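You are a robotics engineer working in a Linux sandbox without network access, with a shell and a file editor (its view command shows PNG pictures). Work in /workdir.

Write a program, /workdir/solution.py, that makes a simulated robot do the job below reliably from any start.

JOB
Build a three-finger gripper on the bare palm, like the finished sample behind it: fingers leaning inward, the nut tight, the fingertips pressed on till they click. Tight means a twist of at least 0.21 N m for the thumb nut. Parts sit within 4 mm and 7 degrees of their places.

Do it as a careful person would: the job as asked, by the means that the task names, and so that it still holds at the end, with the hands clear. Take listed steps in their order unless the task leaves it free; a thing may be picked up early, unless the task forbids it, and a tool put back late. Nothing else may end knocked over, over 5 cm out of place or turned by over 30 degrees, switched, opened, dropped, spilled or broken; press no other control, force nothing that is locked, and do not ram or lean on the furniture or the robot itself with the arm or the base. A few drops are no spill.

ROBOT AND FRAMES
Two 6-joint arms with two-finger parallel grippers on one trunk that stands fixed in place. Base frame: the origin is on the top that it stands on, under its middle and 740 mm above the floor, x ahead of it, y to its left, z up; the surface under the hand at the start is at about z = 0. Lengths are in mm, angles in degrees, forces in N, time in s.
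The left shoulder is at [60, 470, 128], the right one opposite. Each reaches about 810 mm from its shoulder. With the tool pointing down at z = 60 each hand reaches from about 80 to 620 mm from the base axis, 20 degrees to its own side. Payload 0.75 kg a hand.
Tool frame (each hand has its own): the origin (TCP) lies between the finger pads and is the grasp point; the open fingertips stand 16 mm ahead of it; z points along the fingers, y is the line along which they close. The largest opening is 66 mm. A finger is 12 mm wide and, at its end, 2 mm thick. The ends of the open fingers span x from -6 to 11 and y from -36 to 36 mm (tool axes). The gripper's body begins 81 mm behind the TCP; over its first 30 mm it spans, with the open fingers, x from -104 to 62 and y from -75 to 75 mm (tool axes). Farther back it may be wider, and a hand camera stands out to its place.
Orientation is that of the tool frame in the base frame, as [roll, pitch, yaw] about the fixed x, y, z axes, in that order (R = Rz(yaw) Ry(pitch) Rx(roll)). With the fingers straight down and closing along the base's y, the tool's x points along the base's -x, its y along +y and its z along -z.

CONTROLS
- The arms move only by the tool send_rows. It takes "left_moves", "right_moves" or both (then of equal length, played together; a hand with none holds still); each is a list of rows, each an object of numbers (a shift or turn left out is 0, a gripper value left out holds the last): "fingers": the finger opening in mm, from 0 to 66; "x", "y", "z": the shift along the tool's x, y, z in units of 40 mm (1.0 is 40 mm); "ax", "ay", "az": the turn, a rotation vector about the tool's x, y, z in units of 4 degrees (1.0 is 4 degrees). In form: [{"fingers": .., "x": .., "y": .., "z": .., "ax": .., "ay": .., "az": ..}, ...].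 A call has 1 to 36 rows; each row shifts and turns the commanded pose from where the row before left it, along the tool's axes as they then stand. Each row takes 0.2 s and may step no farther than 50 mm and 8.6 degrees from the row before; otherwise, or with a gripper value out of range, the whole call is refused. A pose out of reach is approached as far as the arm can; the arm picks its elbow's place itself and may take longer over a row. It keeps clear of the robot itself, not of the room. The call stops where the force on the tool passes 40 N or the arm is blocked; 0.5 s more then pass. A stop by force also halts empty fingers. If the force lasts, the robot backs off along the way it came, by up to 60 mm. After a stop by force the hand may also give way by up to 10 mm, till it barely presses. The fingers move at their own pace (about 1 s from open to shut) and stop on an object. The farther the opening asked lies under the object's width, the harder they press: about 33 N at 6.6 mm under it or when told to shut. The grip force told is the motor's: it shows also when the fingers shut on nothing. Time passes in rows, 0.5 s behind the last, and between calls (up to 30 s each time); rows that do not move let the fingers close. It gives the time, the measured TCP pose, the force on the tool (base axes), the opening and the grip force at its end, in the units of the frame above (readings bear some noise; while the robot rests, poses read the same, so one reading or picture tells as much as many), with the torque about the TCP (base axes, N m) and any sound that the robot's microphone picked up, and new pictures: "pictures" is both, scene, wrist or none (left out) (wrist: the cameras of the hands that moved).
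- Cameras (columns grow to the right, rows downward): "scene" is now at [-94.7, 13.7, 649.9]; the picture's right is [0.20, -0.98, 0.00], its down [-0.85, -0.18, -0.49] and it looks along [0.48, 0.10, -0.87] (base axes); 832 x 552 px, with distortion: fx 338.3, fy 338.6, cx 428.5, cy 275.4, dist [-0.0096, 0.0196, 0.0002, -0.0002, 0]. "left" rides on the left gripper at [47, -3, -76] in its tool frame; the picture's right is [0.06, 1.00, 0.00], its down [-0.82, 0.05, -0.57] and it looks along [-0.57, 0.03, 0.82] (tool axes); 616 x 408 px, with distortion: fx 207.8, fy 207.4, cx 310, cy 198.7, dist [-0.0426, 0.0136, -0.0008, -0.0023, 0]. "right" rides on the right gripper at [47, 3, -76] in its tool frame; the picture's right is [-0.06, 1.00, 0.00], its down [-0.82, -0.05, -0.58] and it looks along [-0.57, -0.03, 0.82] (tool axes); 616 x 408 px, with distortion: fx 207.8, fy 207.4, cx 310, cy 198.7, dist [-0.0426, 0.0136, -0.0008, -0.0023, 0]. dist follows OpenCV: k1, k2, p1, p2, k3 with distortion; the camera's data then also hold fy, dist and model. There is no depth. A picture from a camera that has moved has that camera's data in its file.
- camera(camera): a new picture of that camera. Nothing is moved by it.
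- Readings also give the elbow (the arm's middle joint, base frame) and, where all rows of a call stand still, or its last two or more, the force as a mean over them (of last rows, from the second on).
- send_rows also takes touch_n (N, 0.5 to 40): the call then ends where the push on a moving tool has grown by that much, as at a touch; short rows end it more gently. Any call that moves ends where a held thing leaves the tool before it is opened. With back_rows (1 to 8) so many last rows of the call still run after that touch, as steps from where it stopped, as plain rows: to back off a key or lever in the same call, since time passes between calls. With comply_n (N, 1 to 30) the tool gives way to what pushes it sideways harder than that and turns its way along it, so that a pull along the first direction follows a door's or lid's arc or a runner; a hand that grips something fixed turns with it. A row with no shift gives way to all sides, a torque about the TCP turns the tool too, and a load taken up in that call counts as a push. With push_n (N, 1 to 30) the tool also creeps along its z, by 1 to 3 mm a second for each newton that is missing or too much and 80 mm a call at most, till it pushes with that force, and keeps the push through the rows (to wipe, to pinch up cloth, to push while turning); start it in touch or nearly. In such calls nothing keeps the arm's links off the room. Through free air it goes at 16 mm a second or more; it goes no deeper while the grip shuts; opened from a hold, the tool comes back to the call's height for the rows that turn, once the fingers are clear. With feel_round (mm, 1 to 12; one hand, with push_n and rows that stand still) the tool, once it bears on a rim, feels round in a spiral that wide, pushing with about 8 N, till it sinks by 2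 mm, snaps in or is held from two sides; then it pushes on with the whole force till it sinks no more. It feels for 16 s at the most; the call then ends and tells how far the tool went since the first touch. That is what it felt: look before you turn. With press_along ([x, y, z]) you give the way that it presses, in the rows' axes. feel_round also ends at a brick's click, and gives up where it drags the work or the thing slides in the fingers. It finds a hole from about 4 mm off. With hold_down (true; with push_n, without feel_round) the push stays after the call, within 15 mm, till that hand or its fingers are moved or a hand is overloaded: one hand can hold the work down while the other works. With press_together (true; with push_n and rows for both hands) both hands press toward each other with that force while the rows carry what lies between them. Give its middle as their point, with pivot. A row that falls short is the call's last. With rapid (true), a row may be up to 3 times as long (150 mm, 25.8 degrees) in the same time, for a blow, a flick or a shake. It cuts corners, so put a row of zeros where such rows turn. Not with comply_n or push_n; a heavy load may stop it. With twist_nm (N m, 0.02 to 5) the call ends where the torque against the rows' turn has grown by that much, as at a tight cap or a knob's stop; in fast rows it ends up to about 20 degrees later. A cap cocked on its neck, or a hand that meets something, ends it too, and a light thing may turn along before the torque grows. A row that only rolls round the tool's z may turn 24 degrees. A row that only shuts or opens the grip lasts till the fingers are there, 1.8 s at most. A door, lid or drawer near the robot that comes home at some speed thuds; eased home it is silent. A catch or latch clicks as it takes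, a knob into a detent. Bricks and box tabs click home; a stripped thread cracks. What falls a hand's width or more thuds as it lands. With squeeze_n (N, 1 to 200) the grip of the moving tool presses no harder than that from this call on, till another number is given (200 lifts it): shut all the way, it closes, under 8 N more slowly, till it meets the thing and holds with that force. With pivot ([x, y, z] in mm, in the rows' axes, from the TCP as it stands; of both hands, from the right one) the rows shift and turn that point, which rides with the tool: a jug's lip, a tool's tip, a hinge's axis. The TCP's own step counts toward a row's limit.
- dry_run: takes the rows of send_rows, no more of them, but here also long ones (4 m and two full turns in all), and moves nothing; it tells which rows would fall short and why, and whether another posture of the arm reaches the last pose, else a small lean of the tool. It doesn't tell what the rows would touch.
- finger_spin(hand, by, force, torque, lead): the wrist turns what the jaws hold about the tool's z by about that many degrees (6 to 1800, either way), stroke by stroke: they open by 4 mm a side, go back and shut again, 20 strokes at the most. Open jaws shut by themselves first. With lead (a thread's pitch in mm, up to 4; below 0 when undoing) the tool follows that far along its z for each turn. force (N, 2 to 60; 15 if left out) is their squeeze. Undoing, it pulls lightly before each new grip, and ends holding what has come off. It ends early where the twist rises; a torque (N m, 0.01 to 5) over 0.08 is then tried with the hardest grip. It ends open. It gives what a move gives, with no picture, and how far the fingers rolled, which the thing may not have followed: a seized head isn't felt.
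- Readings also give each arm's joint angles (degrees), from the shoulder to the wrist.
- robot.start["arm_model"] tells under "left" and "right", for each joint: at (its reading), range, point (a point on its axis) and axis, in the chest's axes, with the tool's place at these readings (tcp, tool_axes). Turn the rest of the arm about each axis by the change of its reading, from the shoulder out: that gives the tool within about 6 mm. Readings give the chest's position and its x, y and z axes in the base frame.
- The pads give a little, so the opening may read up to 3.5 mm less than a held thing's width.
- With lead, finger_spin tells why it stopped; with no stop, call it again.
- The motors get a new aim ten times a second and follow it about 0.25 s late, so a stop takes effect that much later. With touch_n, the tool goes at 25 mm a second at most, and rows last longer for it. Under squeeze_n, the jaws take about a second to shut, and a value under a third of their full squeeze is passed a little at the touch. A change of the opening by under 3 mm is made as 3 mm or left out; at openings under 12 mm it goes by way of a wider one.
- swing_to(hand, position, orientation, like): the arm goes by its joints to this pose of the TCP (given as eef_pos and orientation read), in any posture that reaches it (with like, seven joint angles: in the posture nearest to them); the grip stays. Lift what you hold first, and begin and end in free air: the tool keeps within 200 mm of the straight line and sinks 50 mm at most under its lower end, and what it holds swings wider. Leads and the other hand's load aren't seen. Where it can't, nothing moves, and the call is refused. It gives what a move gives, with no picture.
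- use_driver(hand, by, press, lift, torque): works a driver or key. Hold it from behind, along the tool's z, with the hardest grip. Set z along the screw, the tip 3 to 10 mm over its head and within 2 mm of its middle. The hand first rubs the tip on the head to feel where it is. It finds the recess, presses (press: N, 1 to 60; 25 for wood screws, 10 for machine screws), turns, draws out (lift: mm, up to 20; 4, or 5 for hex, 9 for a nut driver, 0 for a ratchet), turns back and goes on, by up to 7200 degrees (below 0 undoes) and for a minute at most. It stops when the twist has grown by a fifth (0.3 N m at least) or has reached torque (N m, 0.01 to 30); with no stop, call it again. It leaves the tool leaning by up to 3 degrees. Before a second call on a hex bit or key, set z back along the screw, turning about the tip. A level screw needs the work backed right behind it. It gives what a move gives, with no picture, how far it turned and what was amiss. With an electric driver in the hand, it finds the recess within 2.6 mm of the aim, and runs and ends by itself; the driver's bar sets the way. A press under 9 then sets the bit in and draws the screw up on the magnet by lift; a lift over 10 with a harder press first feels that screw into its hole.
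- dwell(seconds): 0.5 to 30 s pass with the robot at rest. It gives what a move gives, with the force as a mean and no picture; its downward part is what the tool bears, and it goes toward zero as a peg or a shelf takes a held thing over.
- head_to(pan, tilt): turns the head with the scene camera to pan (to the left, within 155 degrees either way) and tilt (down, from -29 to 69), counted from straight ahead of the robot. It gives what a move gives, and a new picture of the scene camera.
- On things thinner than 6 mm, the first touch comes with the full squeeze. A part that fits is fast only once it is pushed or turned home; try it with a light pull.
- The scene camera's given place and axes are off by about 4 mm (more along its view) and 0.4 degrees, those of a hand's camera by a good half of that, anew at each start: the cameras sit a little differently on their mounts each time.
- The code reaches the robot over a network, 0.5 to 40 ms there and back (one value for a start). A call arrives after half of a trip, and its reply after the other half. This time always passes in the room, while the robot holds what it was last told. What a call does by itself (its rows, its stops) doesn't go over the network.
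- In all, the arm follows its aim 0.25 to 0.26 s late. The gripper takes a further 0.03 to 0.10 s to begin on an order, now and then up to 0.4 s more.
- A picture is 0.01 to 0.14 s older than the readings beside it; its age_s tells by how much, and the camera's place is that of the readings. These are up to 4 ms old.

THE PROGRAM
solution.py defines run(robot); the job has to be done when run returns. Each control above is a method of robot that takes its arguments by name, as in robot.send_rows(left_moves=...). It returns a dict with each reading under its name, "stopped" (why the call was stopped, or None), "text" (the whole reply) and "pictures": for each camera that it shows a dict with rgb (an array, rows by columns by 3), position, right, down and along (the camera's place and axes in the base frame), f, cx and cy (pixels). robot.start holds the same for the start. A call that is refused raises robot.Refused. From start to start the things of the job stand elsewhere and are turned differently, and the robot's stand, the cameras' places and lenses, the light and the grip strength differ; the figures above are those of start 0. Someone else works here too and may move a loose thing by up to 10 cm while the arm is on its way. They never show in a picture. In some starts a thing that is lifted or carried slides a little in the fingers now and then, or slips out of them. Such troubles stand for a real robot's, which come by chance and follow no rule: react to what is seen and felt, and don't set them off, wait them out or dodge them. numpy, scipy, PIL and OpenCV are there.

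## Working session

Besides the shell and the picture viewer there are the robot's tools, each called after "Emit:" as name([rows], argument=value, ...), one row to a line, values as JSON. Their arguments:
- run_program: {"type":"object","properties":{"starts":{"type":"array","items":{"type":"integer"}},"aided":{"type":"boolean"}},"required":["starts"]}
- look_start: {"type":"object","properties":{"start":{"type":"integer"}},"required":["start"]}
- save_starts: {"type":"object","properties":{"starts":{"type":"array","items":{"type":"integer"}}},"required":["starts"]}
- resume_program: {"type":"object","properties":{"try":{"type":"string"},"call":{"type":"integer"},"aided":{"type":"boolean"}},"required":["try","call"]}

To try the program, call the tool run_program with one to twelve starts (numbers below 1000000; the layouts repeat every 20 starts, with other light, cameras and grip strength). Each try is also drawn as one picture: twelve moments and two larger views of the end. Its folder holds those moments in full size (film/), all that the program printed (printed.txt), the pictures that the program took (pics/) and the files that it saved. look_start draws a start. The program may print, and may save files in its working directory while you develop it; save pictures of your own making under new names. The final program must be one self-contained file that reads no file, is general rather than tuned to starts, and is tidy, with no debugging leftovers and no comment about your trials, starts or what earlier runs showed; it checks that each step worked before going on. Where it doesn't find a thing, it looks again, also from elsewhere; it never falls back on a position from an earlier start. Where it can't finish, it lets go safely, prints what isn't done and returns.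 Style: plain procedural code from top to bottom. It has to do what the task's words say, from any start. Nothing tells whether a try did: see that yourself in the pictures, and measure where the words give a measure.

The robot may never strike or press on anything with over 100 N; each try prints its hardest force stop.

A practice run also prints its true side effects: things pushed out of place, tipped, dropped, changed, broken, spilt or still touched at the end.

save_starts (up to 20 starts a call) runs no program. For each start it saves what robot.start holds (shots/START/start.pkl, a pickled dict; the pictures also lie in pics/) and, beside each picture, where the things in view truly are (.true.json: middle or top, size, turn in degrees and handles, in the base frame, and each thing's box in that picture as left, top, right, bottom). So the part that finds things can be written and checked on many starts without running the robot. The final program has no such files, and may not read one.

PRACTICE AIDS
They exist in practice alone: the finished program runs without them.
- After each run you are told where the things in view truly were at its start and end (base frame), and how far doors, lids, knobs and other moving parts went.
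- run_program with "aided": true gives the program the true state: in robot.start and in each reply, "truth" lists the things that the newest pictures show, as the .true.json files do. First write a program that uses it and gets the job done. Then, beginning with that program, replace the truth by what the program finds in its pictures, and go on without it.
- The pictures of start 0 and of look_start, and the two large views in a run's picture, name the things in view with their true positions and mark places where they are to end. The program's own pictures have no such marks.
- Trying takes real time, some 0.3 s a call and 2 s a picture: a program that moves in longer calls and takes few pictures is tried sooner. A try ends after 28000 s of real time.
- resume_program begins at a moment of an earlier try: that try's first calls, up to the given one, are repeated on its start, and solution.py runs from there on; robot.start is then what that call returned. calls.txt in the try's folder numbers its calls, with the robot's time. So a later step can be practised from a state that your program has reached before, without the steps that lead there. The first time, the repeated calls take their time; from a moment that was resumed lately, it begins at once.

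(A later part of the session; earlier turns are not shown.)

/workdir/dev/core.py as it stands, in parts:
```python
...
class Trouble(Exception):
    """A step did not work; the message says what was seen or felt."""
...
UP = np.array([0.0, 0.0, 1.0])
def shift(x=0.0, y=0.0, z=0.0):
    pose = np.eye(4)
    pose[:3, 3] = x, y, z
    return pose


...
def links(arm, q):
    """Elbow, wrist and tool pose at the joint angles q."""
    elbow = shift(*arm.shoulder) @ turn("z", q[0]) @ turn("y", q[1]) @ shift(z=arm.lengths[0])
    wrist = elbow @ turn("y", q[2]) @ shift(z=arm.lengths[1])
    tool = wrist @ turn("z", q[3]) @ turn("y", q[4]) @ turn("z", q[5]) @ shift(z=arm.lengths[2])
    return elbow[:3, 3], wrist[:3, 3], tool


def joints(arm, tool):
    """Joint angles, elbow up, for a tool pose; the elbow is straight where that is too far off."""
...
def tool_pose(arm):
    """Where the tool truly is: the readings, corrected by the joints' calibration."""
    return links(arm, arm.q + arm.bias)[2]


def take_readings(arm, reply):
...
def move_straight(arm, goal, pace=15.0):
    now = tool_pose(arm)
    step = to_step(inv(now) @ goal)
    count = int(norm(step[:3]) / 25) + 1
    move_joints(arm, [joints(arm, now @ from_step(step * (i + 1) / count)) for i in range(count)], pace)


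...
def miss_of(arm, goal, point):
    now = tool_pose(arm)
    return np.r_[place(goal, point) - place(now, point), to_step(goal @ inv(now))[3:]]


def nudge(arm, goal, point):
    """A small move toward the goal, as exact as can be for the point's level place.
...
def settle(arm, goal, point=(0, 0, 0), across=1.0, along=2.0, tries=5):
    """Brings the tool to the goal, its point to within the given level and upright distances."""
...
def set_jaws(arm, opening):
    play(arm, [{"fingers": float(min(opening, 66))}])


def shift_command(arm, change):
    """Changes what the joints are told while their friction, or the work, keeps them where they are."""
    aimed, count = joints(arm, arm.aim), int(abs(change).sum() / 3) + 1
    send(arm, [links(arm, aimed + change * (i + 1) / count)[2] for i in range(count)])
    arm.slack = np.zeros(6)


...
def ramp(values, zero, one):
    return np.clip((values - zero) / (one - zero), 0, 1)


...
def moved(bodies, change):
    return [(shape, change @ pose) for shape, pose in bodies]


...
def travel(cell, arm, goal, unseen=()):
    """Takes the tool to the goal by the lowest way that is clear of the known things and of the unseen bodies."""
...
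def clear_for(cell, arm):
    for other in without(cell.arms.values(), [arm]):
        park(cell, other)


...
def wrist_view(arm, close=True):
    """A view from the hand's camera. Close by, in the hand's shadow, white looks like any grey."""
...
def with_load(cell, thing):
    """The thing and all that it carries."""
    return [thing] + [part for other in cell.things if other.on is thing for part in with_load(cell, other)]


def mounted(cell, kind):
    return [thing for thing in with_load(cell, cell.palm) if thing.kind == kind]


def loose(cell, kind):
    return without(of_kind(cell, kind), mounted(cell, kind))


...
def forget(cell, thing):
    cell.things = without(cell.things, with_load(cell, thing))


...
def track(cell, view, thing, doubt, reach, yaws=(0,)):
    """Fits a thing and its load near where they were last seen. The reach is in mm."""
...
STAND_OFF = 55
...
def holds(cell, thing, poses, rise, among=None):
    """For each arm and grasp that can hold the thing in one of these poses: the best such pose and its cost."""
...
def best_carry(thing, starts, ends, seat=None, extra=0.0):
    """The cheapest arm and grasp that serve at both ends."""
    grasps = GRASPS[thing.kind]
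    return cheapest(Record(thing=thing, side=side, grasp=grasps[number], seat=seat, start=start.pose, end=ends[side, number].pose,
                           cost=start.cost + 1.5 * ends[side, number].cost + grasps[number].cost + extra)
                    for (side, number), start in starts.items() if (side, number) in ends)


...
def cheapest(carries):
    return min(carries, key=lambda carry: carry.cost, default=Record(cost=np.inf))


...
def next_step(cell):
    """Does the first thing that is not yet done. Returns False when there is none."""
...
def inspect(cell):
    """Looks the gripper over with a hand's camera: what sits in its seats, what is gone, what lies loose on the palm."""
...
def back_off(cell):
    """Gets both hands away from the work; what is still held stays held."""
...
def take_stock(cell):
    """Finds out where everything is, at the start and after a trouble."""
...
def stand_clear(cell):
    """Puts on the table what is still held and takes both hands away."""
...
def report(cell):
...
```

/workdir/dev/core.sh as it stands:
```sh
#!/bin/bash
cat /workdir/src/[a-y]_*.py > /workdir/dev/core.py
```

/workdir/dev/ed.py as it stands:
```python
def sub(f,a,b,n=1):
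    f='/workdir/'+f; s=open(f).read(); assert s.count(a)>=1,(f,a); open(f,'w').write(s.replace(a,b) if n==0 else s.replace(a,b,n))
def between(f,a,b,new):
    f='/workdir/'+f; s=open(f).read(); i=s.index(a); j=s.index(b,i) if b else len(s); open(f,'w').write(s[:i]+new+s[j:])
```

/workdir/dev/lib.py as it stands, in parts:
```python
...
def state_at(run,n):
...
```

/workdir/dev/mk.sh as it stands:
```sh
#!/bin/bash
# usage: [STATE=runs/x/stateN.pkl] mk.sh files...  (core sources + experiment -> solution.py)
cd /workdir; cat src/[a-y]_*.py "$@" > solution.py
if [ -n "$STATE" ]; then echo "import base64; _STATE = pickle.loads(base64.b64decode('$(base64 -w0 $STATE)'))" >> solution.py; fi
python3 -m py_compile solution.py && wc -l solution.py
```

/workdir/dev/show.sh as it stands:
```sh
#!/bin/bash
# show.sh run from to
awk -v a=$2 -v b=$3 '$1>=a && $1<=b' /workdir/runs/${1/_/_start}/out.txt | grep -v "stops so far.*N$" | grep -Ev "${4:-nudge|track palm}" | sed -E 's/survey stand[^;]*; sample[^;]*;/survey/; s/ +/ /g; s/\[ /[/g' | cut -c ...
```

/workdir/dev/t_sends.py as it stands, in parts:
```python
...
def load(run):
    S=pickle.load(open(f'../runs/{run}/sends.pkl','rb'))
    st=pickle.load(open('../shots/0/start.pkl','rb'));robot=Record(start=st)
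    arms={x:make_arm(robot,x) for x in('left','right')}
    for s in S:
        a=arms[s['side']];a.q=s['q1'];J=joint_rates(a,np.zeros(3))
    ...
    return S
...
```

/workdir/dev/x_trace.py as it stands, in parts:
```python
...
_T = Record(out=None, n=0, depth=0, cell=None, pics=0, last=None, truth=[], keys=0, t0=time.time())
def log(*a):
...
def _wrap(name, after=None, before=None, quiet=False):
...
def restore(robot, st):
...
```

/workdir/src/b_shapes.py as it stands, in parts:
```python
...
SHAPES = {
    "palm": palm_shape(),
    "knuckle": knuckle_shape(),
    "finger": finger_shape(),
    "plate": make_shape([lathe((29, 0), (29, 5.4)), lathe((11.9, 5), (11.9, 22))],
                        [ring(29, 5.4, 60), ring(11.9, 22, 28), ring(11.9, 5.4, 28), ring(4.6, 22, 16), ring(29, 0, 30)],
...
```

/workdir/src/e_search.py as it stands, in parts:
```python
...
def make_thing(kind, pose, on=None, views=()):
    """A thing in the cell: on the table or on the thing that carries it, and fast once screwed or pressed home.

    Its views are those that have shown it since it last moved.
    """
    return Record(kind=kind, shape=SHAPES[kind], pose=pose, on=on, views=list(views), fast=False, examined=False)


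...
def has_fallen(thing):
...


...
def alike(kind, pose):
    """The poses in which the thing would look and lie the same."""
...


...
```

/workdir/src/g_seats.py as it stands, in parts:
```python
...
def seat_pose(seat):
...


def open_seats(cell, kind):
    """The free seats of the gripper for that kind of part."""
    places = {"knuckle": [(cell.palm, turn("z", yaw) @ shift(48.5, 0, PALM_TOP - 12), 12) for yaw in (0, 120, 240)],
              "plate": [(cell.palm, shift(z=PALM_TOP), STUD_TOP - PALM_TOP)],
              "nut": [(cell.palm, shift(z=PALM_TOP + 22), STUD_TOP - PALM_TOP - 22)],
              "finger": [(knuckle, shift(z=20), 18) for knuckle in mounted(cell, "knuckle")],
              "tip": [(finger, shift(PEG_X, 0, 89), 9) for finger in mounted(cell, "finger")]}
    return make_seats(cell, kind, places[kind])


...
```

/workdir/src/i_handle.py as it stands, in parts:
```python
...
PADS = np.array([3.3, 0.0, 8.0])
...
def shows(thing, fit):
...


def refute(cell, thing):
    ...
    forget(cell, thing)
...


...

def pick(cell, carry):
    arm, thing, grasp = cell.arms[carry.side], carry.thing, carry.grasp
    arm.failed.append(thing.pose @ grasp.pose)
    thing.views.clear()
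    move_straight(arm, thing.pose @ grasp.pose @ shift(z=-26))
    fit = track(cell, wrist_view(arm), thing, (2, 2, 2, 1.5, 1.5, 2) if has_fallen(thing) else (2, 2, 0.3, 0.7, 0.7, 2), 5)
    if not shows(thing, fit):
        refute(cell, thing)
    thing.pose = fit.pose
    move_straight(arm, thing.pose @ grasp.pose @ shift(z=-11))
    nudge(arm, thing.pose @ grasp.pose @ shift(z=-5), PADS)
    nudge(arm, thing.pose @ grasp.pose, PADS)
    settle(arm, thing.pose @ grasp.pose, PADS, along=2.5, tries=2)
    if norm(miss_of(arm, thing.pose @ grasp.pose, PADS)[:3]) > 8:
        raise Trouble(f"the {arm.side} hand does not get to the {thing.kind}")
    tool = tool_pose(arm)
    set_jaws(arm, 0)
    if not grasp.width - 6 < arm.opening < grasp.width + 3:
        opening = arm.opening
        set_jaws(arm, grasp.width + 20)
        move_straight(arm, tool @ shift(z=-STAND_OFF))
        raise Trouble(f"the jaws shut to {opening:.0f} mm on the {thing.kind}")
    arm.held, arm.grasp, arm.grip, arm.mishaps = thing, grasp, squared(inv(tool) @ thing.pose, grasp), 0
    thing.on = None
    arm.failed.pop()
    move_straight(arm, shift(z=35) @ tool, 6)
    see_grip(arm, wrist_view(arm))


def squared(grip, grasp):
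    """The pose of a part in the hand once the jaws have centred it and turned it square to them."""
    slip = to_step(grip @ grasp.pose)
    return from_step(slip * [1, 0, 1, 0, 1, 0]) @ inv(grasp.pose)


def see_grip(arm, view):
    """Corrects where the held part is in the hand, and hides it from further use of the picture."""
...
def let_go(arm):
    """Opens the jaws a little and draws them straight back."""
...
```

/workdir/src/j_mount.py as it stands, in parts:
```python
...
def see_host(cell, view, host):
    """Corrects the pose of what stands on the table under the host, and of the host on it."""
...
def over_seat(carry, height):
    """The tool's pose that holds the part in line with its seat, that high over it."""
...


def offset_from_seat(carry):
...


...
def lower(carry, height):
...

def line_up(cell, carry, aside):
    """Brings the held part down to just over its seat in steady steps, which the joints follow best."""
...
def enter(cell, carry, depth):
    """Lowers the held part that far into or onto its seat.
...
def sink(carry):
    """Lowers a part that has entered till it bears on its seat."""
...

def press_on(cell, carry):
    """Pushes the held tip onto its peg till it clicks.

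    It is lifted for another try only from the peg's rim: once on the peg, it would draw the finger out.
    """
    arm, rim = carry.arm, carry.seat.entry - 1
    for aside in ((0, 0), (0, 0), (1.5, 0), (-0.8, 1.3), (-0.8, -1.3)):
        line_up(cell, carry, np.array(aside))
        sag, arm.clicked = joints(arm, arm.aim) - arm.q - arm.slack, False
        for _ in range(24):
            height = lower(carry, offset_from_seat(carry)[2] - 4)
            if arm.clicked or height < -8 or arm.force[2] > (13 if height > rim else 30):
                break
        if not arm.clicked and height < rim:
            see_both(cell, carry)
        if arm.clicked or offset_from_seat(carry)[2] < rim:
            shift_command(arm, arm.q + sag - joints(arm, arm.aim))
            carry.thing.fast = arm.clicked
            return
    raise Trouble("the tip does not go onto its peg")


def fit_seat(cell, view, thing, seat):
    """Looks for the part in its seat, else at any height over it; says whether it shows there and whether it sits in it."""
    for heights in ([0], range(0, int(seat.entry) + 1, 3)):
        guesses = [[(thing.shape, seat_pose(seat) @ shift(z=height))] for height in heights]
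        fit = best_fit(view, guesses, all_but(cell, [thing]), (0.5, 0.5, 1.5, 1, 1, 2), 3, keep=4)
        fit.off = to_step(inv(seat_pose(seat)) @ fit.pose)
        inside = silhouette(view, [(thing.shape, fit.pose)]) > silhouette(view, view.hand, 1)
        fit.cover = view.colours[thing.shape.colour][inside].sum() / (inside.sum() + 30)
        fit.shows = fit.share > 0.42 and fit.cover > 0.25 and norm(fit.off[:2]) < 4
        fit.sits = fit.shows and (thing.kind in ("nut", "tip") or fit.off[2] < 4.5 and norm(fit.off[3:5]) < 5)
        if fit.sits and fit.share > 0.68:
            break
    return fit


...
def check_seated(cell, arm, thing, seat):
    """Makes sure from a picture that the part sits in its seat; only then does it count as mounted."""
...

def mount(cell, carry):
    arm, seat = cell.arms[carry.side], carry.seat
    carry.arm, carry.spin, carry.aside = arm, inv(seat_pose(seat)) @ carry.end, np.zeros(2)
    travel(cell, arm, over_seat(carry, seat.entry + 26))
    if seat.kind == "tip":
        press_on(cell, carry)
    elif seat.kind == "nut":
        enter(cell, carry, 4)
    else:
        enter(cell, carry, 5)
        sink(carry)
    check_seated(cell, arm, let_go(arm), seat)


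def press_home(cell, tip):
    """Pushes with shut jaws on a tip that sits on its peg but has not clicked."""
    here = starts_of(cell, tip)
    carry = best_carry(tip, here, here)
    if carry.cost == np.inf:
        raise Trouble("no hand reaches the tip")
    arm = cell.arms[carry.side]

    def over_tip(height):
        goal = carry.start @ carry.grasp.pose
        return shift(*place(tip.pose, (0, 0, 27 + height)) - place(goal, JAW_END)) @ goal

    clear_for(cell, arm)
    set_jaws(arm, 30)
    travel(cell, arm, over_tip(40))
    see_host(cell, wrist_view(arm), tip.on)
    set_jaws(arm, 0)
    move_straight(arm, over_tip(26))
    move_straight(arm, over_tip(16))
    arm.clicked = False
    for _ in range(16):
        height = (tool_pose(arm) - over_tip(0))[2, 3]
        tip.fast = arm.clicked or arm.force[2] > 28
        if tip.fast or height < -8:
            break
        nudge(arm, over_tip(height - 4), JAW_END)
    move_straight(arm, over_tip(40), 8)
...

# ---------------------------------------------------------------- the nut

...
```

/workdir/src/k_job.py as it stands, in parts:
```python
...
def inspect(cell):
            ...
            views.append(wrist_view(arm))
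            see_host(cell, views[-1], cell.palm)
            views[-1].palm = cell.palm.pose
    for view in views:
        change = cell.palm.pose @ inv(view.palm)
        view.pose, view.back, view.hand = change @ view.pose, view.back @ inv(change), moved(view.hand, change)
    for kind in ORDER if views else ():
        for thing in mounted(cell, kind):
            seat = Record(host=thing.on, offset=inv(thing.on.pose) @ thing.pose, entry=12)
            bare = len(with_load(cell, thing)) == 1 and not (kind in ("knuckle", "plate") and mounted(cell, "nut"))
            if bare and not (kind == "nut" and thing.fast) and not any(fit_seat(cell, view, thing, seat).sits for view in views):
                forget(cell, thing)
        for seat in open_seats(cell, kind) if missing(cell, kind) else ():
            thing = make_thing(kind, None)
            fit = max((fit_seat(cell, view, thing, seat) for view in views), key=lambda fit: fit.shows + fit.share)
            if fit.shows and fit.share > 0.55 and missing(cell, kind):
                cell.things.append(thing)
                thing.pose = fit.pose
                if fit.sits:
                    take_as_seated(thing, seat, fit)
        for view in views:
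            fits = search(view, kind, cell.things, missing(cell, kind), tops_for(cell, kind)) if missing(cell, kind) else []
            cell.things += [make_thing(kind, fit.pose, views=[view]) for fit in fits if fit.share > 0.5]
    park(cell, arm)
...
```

View /tmp/m.png

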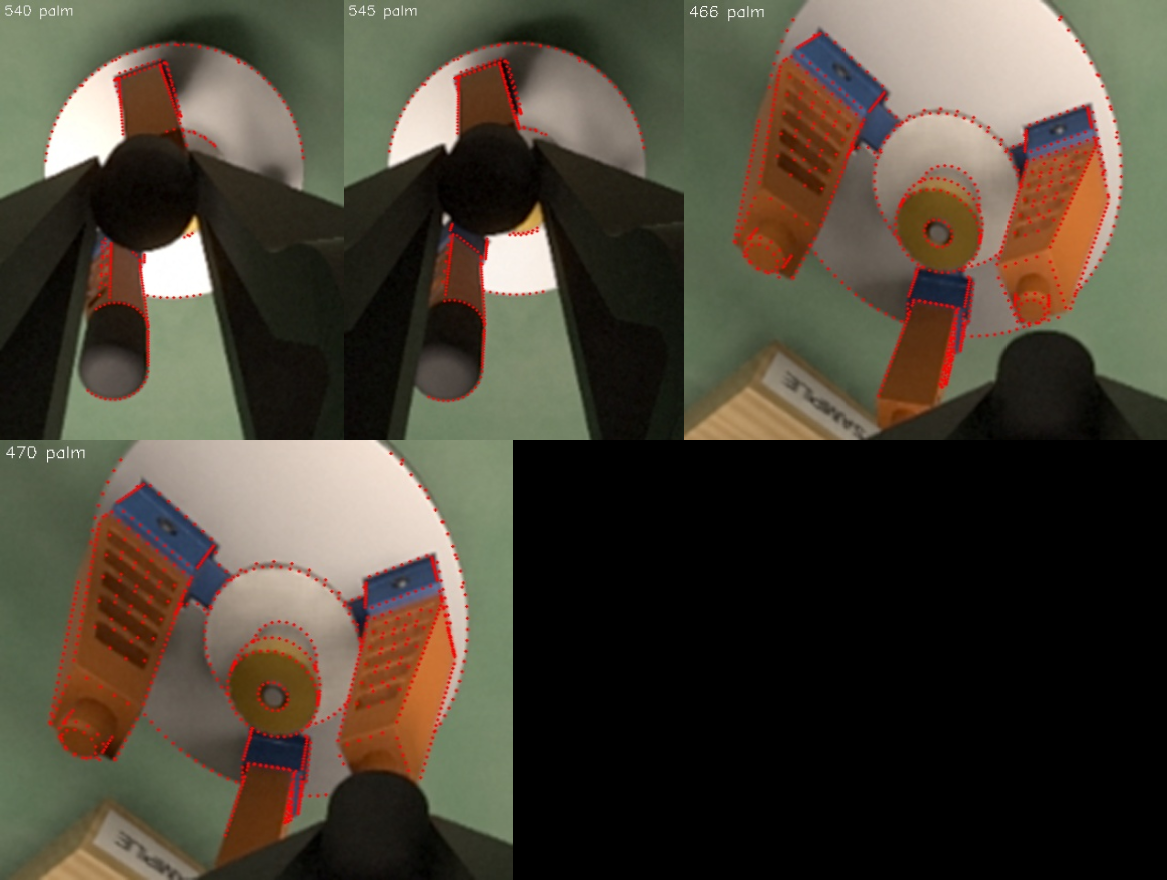

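```bash
cd /workdir && grep -h "seatfit tip" runs/027_*/out.txt | grep True | sed 's/.*share//; s/[][]//g; s/cover//' | awk '{printf "%s/%s ", $1, $5}'; echo; cat > /tmp/e4.py <<'EOF'
from ed import *
between('src/j_mount.py','def press_on(','def fit_seat(','')
between('src/j_mount.py','def mount(','# ---------------------------------------------------------------- the nut','''def mount(cell, carry):
    arm, seat = cell.arms[carry.side], carry.seat
    carry.arm, carry.spin, carry.aside = arm, inv(seat_pose(seat)) @ carry.end, np.zeros(2)
    travel(cell, arm, over_seat(carry, seat.entry + 26))
    if seat.kind == "tip":
        press_on(cell, carry)
        return
    enter(cell, carry, 4 if seat.kind == "nut" else 5)
    if seat.kind != "nut":
        sink(carry)
    check_seated(cell, arm, let_go(arm), seat)


# ---------------------------------------------------------------- the tips

FIRM = 22.0


def push_tip(carry, rim):
    """Pushes the held tip down till it clicks, and eases off. Above the rim's height it pushes lightly, lest the tip cocks.

    Returns its offset from the seat and the push at the end.
    """
    arm = carry.arm
    sag, arm.clicked = joints(arm, arm.aim) - arm.q - arm.slack, False
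    with contextlib.suppress(Trouble):
        for _ in range(24):
            height = offset_from_seat(carry)[2]
            if arm.clicked or height < -3 or arm.force[2] > (6.5 if height > rim else FIRM):
                break
            lower(carry, height - (3 if height > rim else 4))
    offset, push = offset_from_seat(carry), arm.force[2]
    shift_command(arm, arm.q + sag - joints(arm, arm.aim))
    return offset, push


def likeliest_aside(misses):
    """Where best to aim after the tip has met the peg's rim at these offsets."""
    spots = np.mgrid[-4:4.1:0.25, -4:4.1:0.25].reshape(2, -1).T
    odds = np.exp(-(spots ** 2).sum(1) / 2.5)
    for miss in misses:
        odds *= 0.03 + ramp(norm(spots - miss, axis=1), 0.7, 2)
    return max(spots, key=lambda aim: odds[norm(spots - aim, axis=1) < 1.4].sum())


def leave_tip(cell, carry, push):
    """Lets go of a tip on its peg. It is fast if it shows at home after a click or a firm push."""
    arm, seat = carry.arm, carry.seat
    tip = let_go(arm)
    tip.pose, tip.on, tip.squeezed = seat_pose(seat), seat.host, tool_pose(arm)[:3, 1]
    view = wrist_view(arm)
    see_host(cell, view, seat.host)
    tip.fast = fit_seat(cell, view, tip, seat).home and (arm.clicked or push > FIRM)


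def press_on(cell, carry):
    """Presses the held tip onto its peg. From the peg's rim it hops aside, too low to draw the finger out if it was on."""
    line_up(cell, carry, np.zeros(2))
    misses = []
    for rim in np.linspace(7, 9, 8):
        offset, push = push_tip(carry, rim)
        if carry.arm.clicked or offset[2] <= rim:
            leave_tip(cell, carry, push)
            return
        misses.append(offset[:2])
        carry.aside = likeliest_aside(misses)
        for hop in (7, 3):
            lower(carry, offset[2] + hop)
    raise Trouble("the tip does not go onto its peg")


def press_home(cell, tip):
    """A tip that is not home may sit cocked. The jaws square it, across the line in which they last held it, and push."""
    seat, carries = seat_of(tip), []
    for pose in alike("tip", tip.pose):
        here = holds(cell, tip, [pose], 35)
        carries.append(best_carry(tip, here, here, seat))
        if here:
            carries[-1].cost += 25 * ((pose @ carries[-1].grasp.pose)[:3, 1] @ tip.squeezed) ** 2
    carry = cheapest(carries)
    if carry.cost == np.inf:
        raise Trouble("no hand reaches the tip")
    arm = carry.arm = cell.arms[carry.side]
    carry.spin, carry.aside = inv(seat_pose(seat)) @ carry.end, np.zeros(2)
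    clear_for(cell, arm)
    set_jaws(arm, 56)
    travel(cell, arm, carry.end @ carry.grasp.pose @ shift(z=-STAND_OFF))
    see_host(cell, wrist_view(arm), seat.host)
    tip.pose = shift(z=3) @ seat_pose(seat) @ carry.spin
    move_straight(arm, tip.pose @ carry.grasp.pose @ shift(z=-26))
    try:
        seize(arm, tip, carry.grasp)
    except Trouble:
        forget(cell, tip)
        raise
    leave_tip(cell, carry, push_tip(carry, np.inf)[1])
    if not tip.fast:
        raise Trouble("the tip does not go home on its peg")


''')
sub('src/j_mount.py','''        if fit.sits and fit.share > 0.68:
''','''        fit.home = fit.sits and fit.share > 0.8 and fit.off[2] < 2.5
        if fit.sits and fit.share > 0.68:
''')
between('src/i_handle.py','def pick(','def squared(','''def seize(arm, thing, grasp):
    """Goes the last of the way to a part and shuts the jaws on it."""
    goal, opening = thing.pose @ grasp.pose, arm.opening
    move_straight(arm, goal @ shift(z=-11))
    nudge(arm, goal @ shift(z=-5), PADS)
    nudge(arm, goal, PADS)
    settle(arm, goal, PADS, along=2.5, tries=2)
    if norm(miss_of(arm, goal, PADS)[:3]) > 8:
        raise Trouble(f"the {arm.side} hand does not get to the {thing.kind}")
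    tool = tool_pose(arm)
    set_jaws(arm, 0)
    if not grasp.width - 6 < arm.opening < grasp.width + 3:
        shut = arm.opening
        set_jaws(arm, opening)
        move_straight(arm, tool @ shift(z=-STAND_OFF))
        raise Trouble(f"the jaws shut to {shut:.0f} mm on the {thing.kind}")
    arm.held, arm.grasp, arm.grip, arm.mishaps = thing, grasp, squared(inv(tool) @ thing.pose, grasp), 0
    thing.on = None


def pick(cell, carry):
    arm, thing, grasp = cell.arms[carry.side], carry.thing, carry.grasp
    arm.failed.append(thing.pose @ grasp.pose)
    thing.views.clear()
    move_straight(arm, thing.pose @ grasp.pose @ shift(z=-26))
    fit = track(cell, wrist_view(arm), thing, (2, 2, 2, 1.5, 1.5, 2) if has_fallen(thing) else (2, 2, 0.3, 0.7, 0.7, 2), 5)
    if not shows(thing, fit):
        refute(cell, thing)
    thing.pose = fit.pose
    seize(arm, thing, grasp)
    arm.failed.pop()
    move_straight(arm, shift(z=35) @ thing.pose @ inv(arm.grip), 6)
    see_grip(arm, wrist_view(arm))


''')
sub('src/g_seats.py','''def open_seats(''','''def seat_of(thing):
    """The seat that a mounted part has."""
    return Record(kind=thing.kind, host=thing.on, offset=inv(thing.on.pose) @ thing.pose, entry=12)


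def open_seats(''')
sub('src/k_job.py','''            seat = Record(host=thing.on, offset=inv(thing.on.pose) @ thing.pose, entry=12)
            bare = len(with_load(cell, thing)) == 1 and not (kind in ("knuckle", "plate") and mounted(cell, "nut"))
            if bare and not (kind == "nut" and thing.fast) and not any(fit_seat(cell, view, thing, seat).sits for view in views):
                forget(cell, thing)
''','''            bare = len(with_load(cell, thing)) == 1 and not (kind in ("knuckle", "plate") and mounted(cell, "nut"))
            if bare and not (kind == "nut" and thing.fast):
                fits = [fit_seat(cell, view, thing, seat_of(thing)) for view in views]
                thing.fast = thing.fast and any(fit.home for fit in fits)
                if not any(fit.sits for fit in fits):
                    forget(cell, thing)
''')
sub('src/e_search.py','''    Its views are those that have shown it since it last moved.
    """
    return Record(kind=kind, shape=SHAPES[kind], pose=pose, on=on, views=list(views), fast=False, examined=False)''','''    Its views are those that have shown it since it last moved; squeezed is the line along which a tip was last held.
    """
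    return Record(kind=kind, shape=SHAPES[kind], pose=pose, on=on, views=list(views), fast=False, examined=False,
                  squeezed=UP)''')
EOF
PYTHONPATH=dev python3 /tmp/e4.py && dev/core.sh && grep -n "JAW_END" src/* | cut -c1-120
```

```text
1.00/-0.45 1.00/-0.68 0.99/0.05 0.93/-1.8 0.96/-0.32 1.00/0.2 1.00/-0.48 1.00/-0.85 1.00/-1.3 1.00/-0.61 0.98/-0.16 0.98/0.15 1.00/-0.94 0.98/-0.39 0.94/0.38 0.97/0.7 0.98/0.32 1.00/-0.11 1.00/-0.16 1.00/-0.03 0.96/1.25 1.00/1. 0.96/-1.31 0.98/0.53 0.98/-0.72 0.98/0.01 1.00/-1.03 1.00/0.3 0.70/-0.65 1.00/0.56 1.00/-0.72 1.00/-0.92 1.00/0.08 1.00/-0.57 0.78/8.76 0.92/10.53 0.66/10.18 1.00/0.47 0.46/12.91 1.00/-0.02 1.00/0.19 1.00/0.22 0.98/-0.56 1.00/0.2 0.98/-0.02 0.97/0.09 1.00/0.3 1.00/0.35 0.98/-0.88 0.97/0.3 1.00/0.08 0.94/-0.04 1.00/-0.92 1.00/-0.14 1.00/-1.14 1.00/-0.12 1.00/-0.28 1.00/-0.72 1.00/-1.45 1.00/-1.2 0.95/0.37 0.97/-1.28 1.00/-1.52 0.93/0.03 
src/i_handle.py:6:JAW_END = np.array([3.3, 0.0, 16.5])
src/i_handle.py:195:            tool = shift(*start) @ turn("z", side) @ turn("y", lean) @ turn("z", way - side + roll) 
src/i_handle.py:211:            settle(arm, way.poses[1], JAW_END, across=3, tries=2)
```

```bash
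cd /workdir && cat > /tmp/e5.py <<'EOF'
from ed import *
sub('src/j_mount.py','''    """Lets go of a tip on its peg. It is fast if it shows at home after a click or a firm push."""''','''    """Lets go of a tip on its peg. It is fast if it has clicked, or shows right home after a firm push."""''')
sub('src/j_mount.py','''    tip.fast = fit_seat(cell, view, tip, seat).home and (arm.clicked or push > FIRM)
''','''    fit = fit_seat(cell, view, tip, seat)
    tip.fast = (arm.clicked and fit.sits) or (push > FIRM and fit.home)
''')
EOF
PYTHONPATH=dev python3 /tmp/e5.py && dev/core.sh && cd dev && python3 - <<'EOF'
from lib import *
st=pickle.load(open('../runs/027_start190/state526.pkl','rb'))
s=[s for s in pickle.load(open('../runs/027_start190/sends.pkl','rb')) if s['n']<=571][-1]
cell=state_at('027_190',526); arm=cell.arms['right']
st['arms']['right']['aim']=links(arm,s['aims'][-1])[2]; st['n']=571
pickle.dump(st,open('/tmp/st571.pkl','wb'))
EOF
cat > x_cock.py <<'EOF'


def _run(robot):
    cell = restore(robot, _STATE)
    for arm in cell.arms.values(): take_readings(arm, robot.start)
    tip, seat = loose(cell, "tip")[0], open_seats(cell, "tip")[0]
    tip.pose, tip.on, tip.squeezed = seat_pose(seat), seat.host, tool_pose(cell.arms["right"])[:3, 1]
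    for _ in range(4):
        try:
            if not next_step(cell): break
        except Trouble as t: print(t); back_off(cell)
    inspect(cell); report(cell)
EOF
cat >> x_trace.py <<'EOF'
def _tt(cell, seat): return [(t["name"][-6:], t["centre"], t["tilt"]) for t in _T.truth if t["centre"][2] > 100 and norm(np.array(t["centre"][:2]) - seat_pose(seat)[:2, 3]) < 25]
_wrap("leave_tip", lambda r, pre, cell, carry, push: log("LEFT TIP fast", carry.thing.fast, "push", push, "click", carry.arm.clicked, _tt(cell, carry.seat)))
_wrap("push_tip", lambda r, pre, carry, rim: log("pushed", *r, "rim", rim), quiet=True)
_wrap("seize", lambda r, pre, arm, thing, grasp: thing.kind == "tip" and log("seized", arm.side, "pitch", grasp.pitch, "y", tool_pose(arm)[:3, 1], "was", thing.squeezed, "open", arm.opening), quiet=True)
EOF
cd .. && STATE=/tmp/st571.pkl dev/mk.sh dev/x_trace.py dev/x_cock.py
```

```text
2205 solution.py
```

Emit:
resume_program(try="027_start190", call=571, aided=true)

```text
start 190: the program ran to its end; ended at 833 s after 30 calls; force stops 0; side effects: none; picture: runs/029_start190/film.png
truly, at the start (base frame, mm): gripper palm middle [279.0, -46.0, 48.0], turned -45.0 degrees; clamp plate middle [229.0, 285.0, 11.0], turned 28.0 degrees; knuckle middle [404.0, -187.0, 19.0], turned 82.0 degrees; gripper finger middle [347.0, -292.0, 55.0], turned -89.0 degrees; knuckle middle [445.0, 59.0, 19.0], turned -100.0 degrees; gripper finger middle [348.0, -346.0, 55.0], turned -89.0 degrees; knuckle middle [283.0, 124.0, 19.0], turned 26.0 degrees; gripper finger middle [348.0, -401.0, 55.0], turned -89.0 degrees; thumb nut middle [452.0, 240.0, 8.0], turned 39.0 degrees; rubber fingertip middle [206.0, -264.0, 14.0], turned 174.0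 degrees; rubber fingertip middle [147.0, -322.0, 14.0], turned -43.0 degrees; rubber fingertip middle [269.0, -314.0, 14.0], turned -151.0 degrees; finger holder middle [348.0, -350.0, 12.0], turned -89.0 degrees; safety goggles middle [640.0, -640.0, 37.0], turned -77.0 degrees
truly, at the end (base frame, mm): gripper palm middle [354.0, -29.0, 48.0], turned -47.0 degrees; clamp plate middle [354.0, -29.0, 69.0], turned -36.0 degrees; knuckle middle [315.0, -18.0, 65.0], turned 163.0 degrees; gripper finger middle [365.0, -73.0, 115.0], turned -78.0 degrees; knuckle middle [363.0, -68.0, 65.0], turned -77.0 degrees; gripper finger middle [311.0, -16.0, 115.0], turned 164.0 degrees; knuckle middle [383.0, -1.0, 65.0], turned 42.0 degrees; gripper finger middle [386.0, 1.0, 115.0], turned 42.0 degrees; thumb nut middle [354.0, -29.0, 87.0], turned -24.0 degrees; rubber fingertip middle [363.0, -64.0, 168.0], turned 83.0 degrees; rubber fingertip middle [380.0, -4.0, 168.0], turned 99.0 degrees; rubber fingertip middle [319.0, -18.0, 168.0], turned -60.0 degrees; finger holder middle [348.0, -350.0, 12.0], turned -89.0 degrees; safety goggles middle [640.0, -640.0, 37.0], turned -77.0 degrees; calculator middle [640.0, 440.0, 10.0], turned -91.0 degrees
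The gripper is built.
```

```bash
cd /workdir && dev/show.sh 029_190 560 620 "xxx" 200 | head -60
```

```text
571 press_home
576 track palm share 0.71 amt 492 cover 0.45 [-0.2 1.24 0.26 -0.22 -0.17 -0.42]
579 nudge [2.44 -3.13 -2.7 ] -> [-0.46 0.73 0.94 0.21 -0.12 -0.01] F [-2.4 3.1 -0.7]
580 nudge [0.74 -1.48 -3.38] -> [-0.64 0.15 -0.02 0.38 -0.01 -0.18] F [-1.3 2.4 -0.8]
581 seized left pitch 30 y [0.88 0.48 -0.01] was [0.49 -0.87 -0. ] open 20.5
582 lower -1.9 at [1. -0.72 2.1 ] rot [0.17 -0.12 -0.08] F [-1.4 2.3 1.1]
583 lower -1.9 at [0.4 -0.05 1.78] rot [-0.27 -0.18 0.3 ] F [-3.1 4. 3.2]
584 lower -2.2 at [-0.23 0.01 1.67] rot [-0.16 -0.53 -0.1 ] F [-3.4 3.9 5.9]
585 lower -2.3 at [0.02 -0.22 1.26] rot [-0.35 -0.44 0.29] F [-1.7 1.5 6.6]
586 lower -2.7 at [1.48 -2.48 0.2 ] rot [0.29 -0.14 0.17] F [1.1 -1.7 11.2]
587 keys [('heard', 'snap')]
587 >> send_rows {} heard: snap
587 lower -3.8 at [0.08 -0.45 -3.42] rot [-0.28 -0.71 -0.24] F [1.9 -2.6 11.5]
588 pushed [0.08 -0.45 -3.42] 11.5 rim inf
588 let_go
591 track palm share 0.73 amt 504 cover 0.46 [-0.5 -0.02 0.5 -0.26 0.1 0.18]
591 seatfit tip share 0.95 cover 0.72 [0.42 0.76 -0.08 0.79 1.48 -0.04] True
591 LEFT TIP fast True push 11.5 click True [('finger', [386.0, 1.0, 115.0], 0), ('gertip', [380.0, -4.0, 168.0], 3)]
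591 inspect
595 track palm share 0.80 amt 489 cover 0.68 [1.09 -0.41 -0.84 0.67 -0.1 0.22]
597 track palm share 0.69 amt 373 cover 0.77 [-0.1 -0.62 -0.3 0.07 -0.05 -0.03]
600 track palm share 0.75 amt 410 cover 0.78 [-0.26 0.04 0.5 0.07 -0.01 -0.35]
600 seatfit tip share 1.00 cover 0.88 [0.05 0.06 0.13 0.15 0.01 -0. ] True
600 seatfit tip share 0.98 cover 0.92 [-0.25 -0.12 0.42 -0.01 0.1 -0. ] True
600 seatfit tip share 0.98 cover 0.83 [0. -0.04 0.15 0.22 0.01 -0. ] True
600 seatfit tip share 1.00 cover 0.76 [0.08 0.33 1.48 0.97 0.29 0. ] True
600 seatfit tip share 1.00 cover 0.87 [0.31 0.82 2.51 1.25 0.59 0. ] True
600 seatfit tip share 0.91 cover 0.84 [0.26 0.43 1.9 1.47 0.9 0. ] True
600 seatfit tip share 1.00 cover 0.91 [0.37 -0.53 -0.36 -0.45 0.14 0.01] True
600 seatfit tip share 1.00 cover 0.88 [0.24 -0.37 0.33 -0.25 -0.05 0. ] True
600 seatfit tip share 1.00 cover 0.94 [0.17 -0.11 -0.53 0.05 0.12 -0.15] True
601 END real 117s clock 832.7
```

```bash
cd /workdir && PYTHONPATH=dev python3 -c "
from ed import *
sub('src/j_mount.py','fit.share > 0.8 and fit.off[2] < 2.5','fit.share > 0.8 and fit.off[2] < 3')" && cat > dev/x_bias.py <<'EOF'


_line_up = line_up
def line_up(cell, carry, aside):
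    _line_up(cell, carry, aside)
    if carry.seat.kind == "tip":
        a, r = _RNG.uniform(0, 6.283), _RNG.uniform(2.0, 3.0); dz = _RNG.normal(0, 1.0)
        log("BIAS", r * np.cos(a), r * np.sin(a), dz)
        carry.true_offset = carry.seat.offset
        carry.seat.offset = inv(carry.seat.host.pose) @ shift(r * np.cos(a), r * np.sin(a), dz) @ seat_pose(carry.seat)
        for h in (16, 12): lower(carry, h)
_leave = leave_tip
def leave_tip(cell, carry, push):
    carry.seat.offset = getattr(carry, "true_offset", carry.seat.offset)
    _leave(cell, carry, push)
def _run(robot):
    global _RNG
    st = min(_STATE, key=lambda st: sum(norm(a["read"][:3, 3] - robot.start[s + "_eef_pos"]) for s, a in st["arms"].items()))
    _RNG = np.random.default_rng(st["n"])
    cell = restore(robot, st)
    for arm in cell.arms.values(): take_readings(arm, robot.start)
    upset = False
    for _ in range(14):
        try:
            if upset: take_stock(cell); upset = False
            if not next_step(cell):
                inspect(cell)
                if not next_step(cell): break
        except Trouble as t: print("Trouble:", t); upset = True
    stand_clear(cell); report(cell)
EOF
cd dev && ./core.sh && python3 - <<'EOF'
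from lib import *
pickle.dump([pickle.load(open(f'../runs/027_start{s}/state{n}.pkl','rb')) for s,n in ((187,384),(188,420),(194,414),(189,388),(190,453))],open('/tmp/sts.pkl','wb'))
EOF
cd .. && STATE=/tmp/sts.pkl dev/mk.sh dev/x_trace.py dev/x_bias.py
```

```text
2223 solution.py
```

Emit:
resume_program(try="027_start187", call=384, aided=true)

```text
start 187: the program ran to its end; ended at 1325 s after 569 calls; force stops 0; side effects: none; picture: runs/030_start187/film.png
truly, at the start (base frame, mm): gripper palm middle [159.0, 70.0, 48.0], turned -92.0 degrees; clamp plate middle [258.0, -69.0, 11.0], turned 177.0 degrees; knuckle middle [155.0, 206.0, 19.0], turned -42.0 degrees; gripper finger middle [280.0, -178.0, 55.0], turned -73.0 degrees; knuckle middle [86.0, -64.0, 19.0], turned -140.0 degrees; gripper finger middle [296.0, -231.0, 55.0], turned -73.0 degrees; knuckle middle [20.0, 108.0, 19.0], turned -56.0 degrees; gripper finger middle [312.0, -283.0, 55.0], turned -73.0 degrees; thumb nut middle [311.0, 275.0, 8.0], turned -27.0 degrees; rubber fingertip middle [96.0, -172.0, 14.0], turned -90.0 degrees; rubber fingertip middle [194.0, -201.0, 14.0], turned 102.0 degrees; rubber fingertip middle [175.0, -284.0, 14.0], turned -106.0 degrees; finger holder middle [297.0, -234.0, 12.0], turned -73.0 degrees
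truly, at the end (base frame, mm): gripper palm middle [158.0, 71.0, 48.0], turned -92.0 degrees; clamp plate middle [158.0, 70.0, 69.0], turned 177.0 degrees; knuckle middle [136.0, 37.0, 65.0], turned -123.0 degrees; gripper finger middle [134.0, 32.0, 115.0], turned -123.0 degrees; knuckle middle [139.0, 106.0, 65.0], turned 117.0 degrees; gripper finger middle [137.0, 111.0, 115.0], turned 117.0 degrees; knuckle middle [199.0, 69.0, 65.0], turned -2.0 degrees; gripper finger middle [203.0, 69.0, 115.0], turned -3.0 degrees; thumb nut middle [158.0, 71.0, 87.0], turned -78.0 degrees; rubber fingertip middle [195.0, 70.0, 168.0], turned -167.0 degrees; rubber fingertip middle [139.0, 40.0, 168.0], turned 38.0 degrees; rubber fingertip middle [296.0, 21.0, 11.0], turned 140.0 degrees; safety goggles middle [490.0, -540.0, 37.0], turned -77.0 degrees; calculator middle [490.0, 540.0, 10.0], turned -91.0 degrees; finger holder middle [296.0, -236.0, 12.0], turned -74.0 degrees
Trouble: the tip does not go onto its peg
Trouble: the jaws shut to 7 mm on the tip
Trouble: the jaws shut to 8 mm on the tip
Trouble: the tip does not go onto its peg
Trouble: the tip does not go onto its peg
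Not done: tip (2 of 3 done)
```

Emit:
resume_program(try="027_start194", call=414, aided=true)

```text
start 194: the program ran to its end; ended at 794 s after 141 calls; force stops 0; side effects: none; picture: runs/031_start194/film.png
truly, at the start (base frame, mm): gripper palm middle [293.0, 17.0, 48.0], turned -66.0 degrees; clamp plate middle [253.0, 284.0, 11.0], turned -88.0 degrees; knuckle middle [1.0, 185.0, 19.0], turned -78.0 degrees; gripper finger middle [320.0, -153.0, 55.0], turned -88.0 degrees; knuckle middle [355.0, 431.0, 19.0], turned -145.0 degrees; gripper finger middle [323.0, -208.0, 55.0], turned -88.0 degrees; knuckle middle [167.0, 34.0, 19.0], turned -100.0 degrees; gripper finger middle [325.0, -263.0, 55.0], turned -88.0 degrees; thumb nut middle [347.0, 226.0, 8.0], turned -86.0 degrees; rubber fingertip middle [201.0, -104.0, 14.0], turned -95.0 degrees; rubber fingertip middle [248.0, -172.0, 14.0], turned -21.0 degrees; rubber fingertip middle [108.0, -151.0, 14.0], turned -152.0 degrees; finger holder middle [323.0, -212.0, 12.0], turned -88.0 degrees
truly, at the end (base frame, mm): gripper palm middle [292.0, 18.0, 48.0], turned -67.0 degrees; clamp plate middle [292.0, 18.0, 69.0], turned -111.0 degrees; knuckle middle [329.0, 34.0, 65.0], turned 23.0 degrees; gripper finger middle [287.0, -26.0, 115.0], turned -99.0 degrees; knuckle middle [260.0, 43.0, 65.0], turned 143.0 degrees; gripper finger middle [333.0, 36.0, 115.0], turned 22.0 degrees; knuckle middle [287.0, -22.0, 65.0], turned -98.0 degrees; gripper finger middle [256.0, 46.0, 115.0], turned 143.0 degrees; thumb nut middle [292.0, 18.0, 87.0], turned -144.0 degrees; rubber fingertip middle [325.0, 33.0, 168.0], turned -74.0 degrees; rubber fingertip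 middle [263.0, 41.0, 168.0], turned -58.0 degrees; rubber fingertip middle [288.0, -18.0, 168.0], turned 142.0 degrees; safety goggles middle [590.0, -490.0, 37.0], turned -77.0 degrees; finger holder middle [321.0, -214.0, 12.0], turned -89.0 degrees; calculator middle [590.0, 590.0, 10.0], turned -91.0 degrees
The gripper is built.
```

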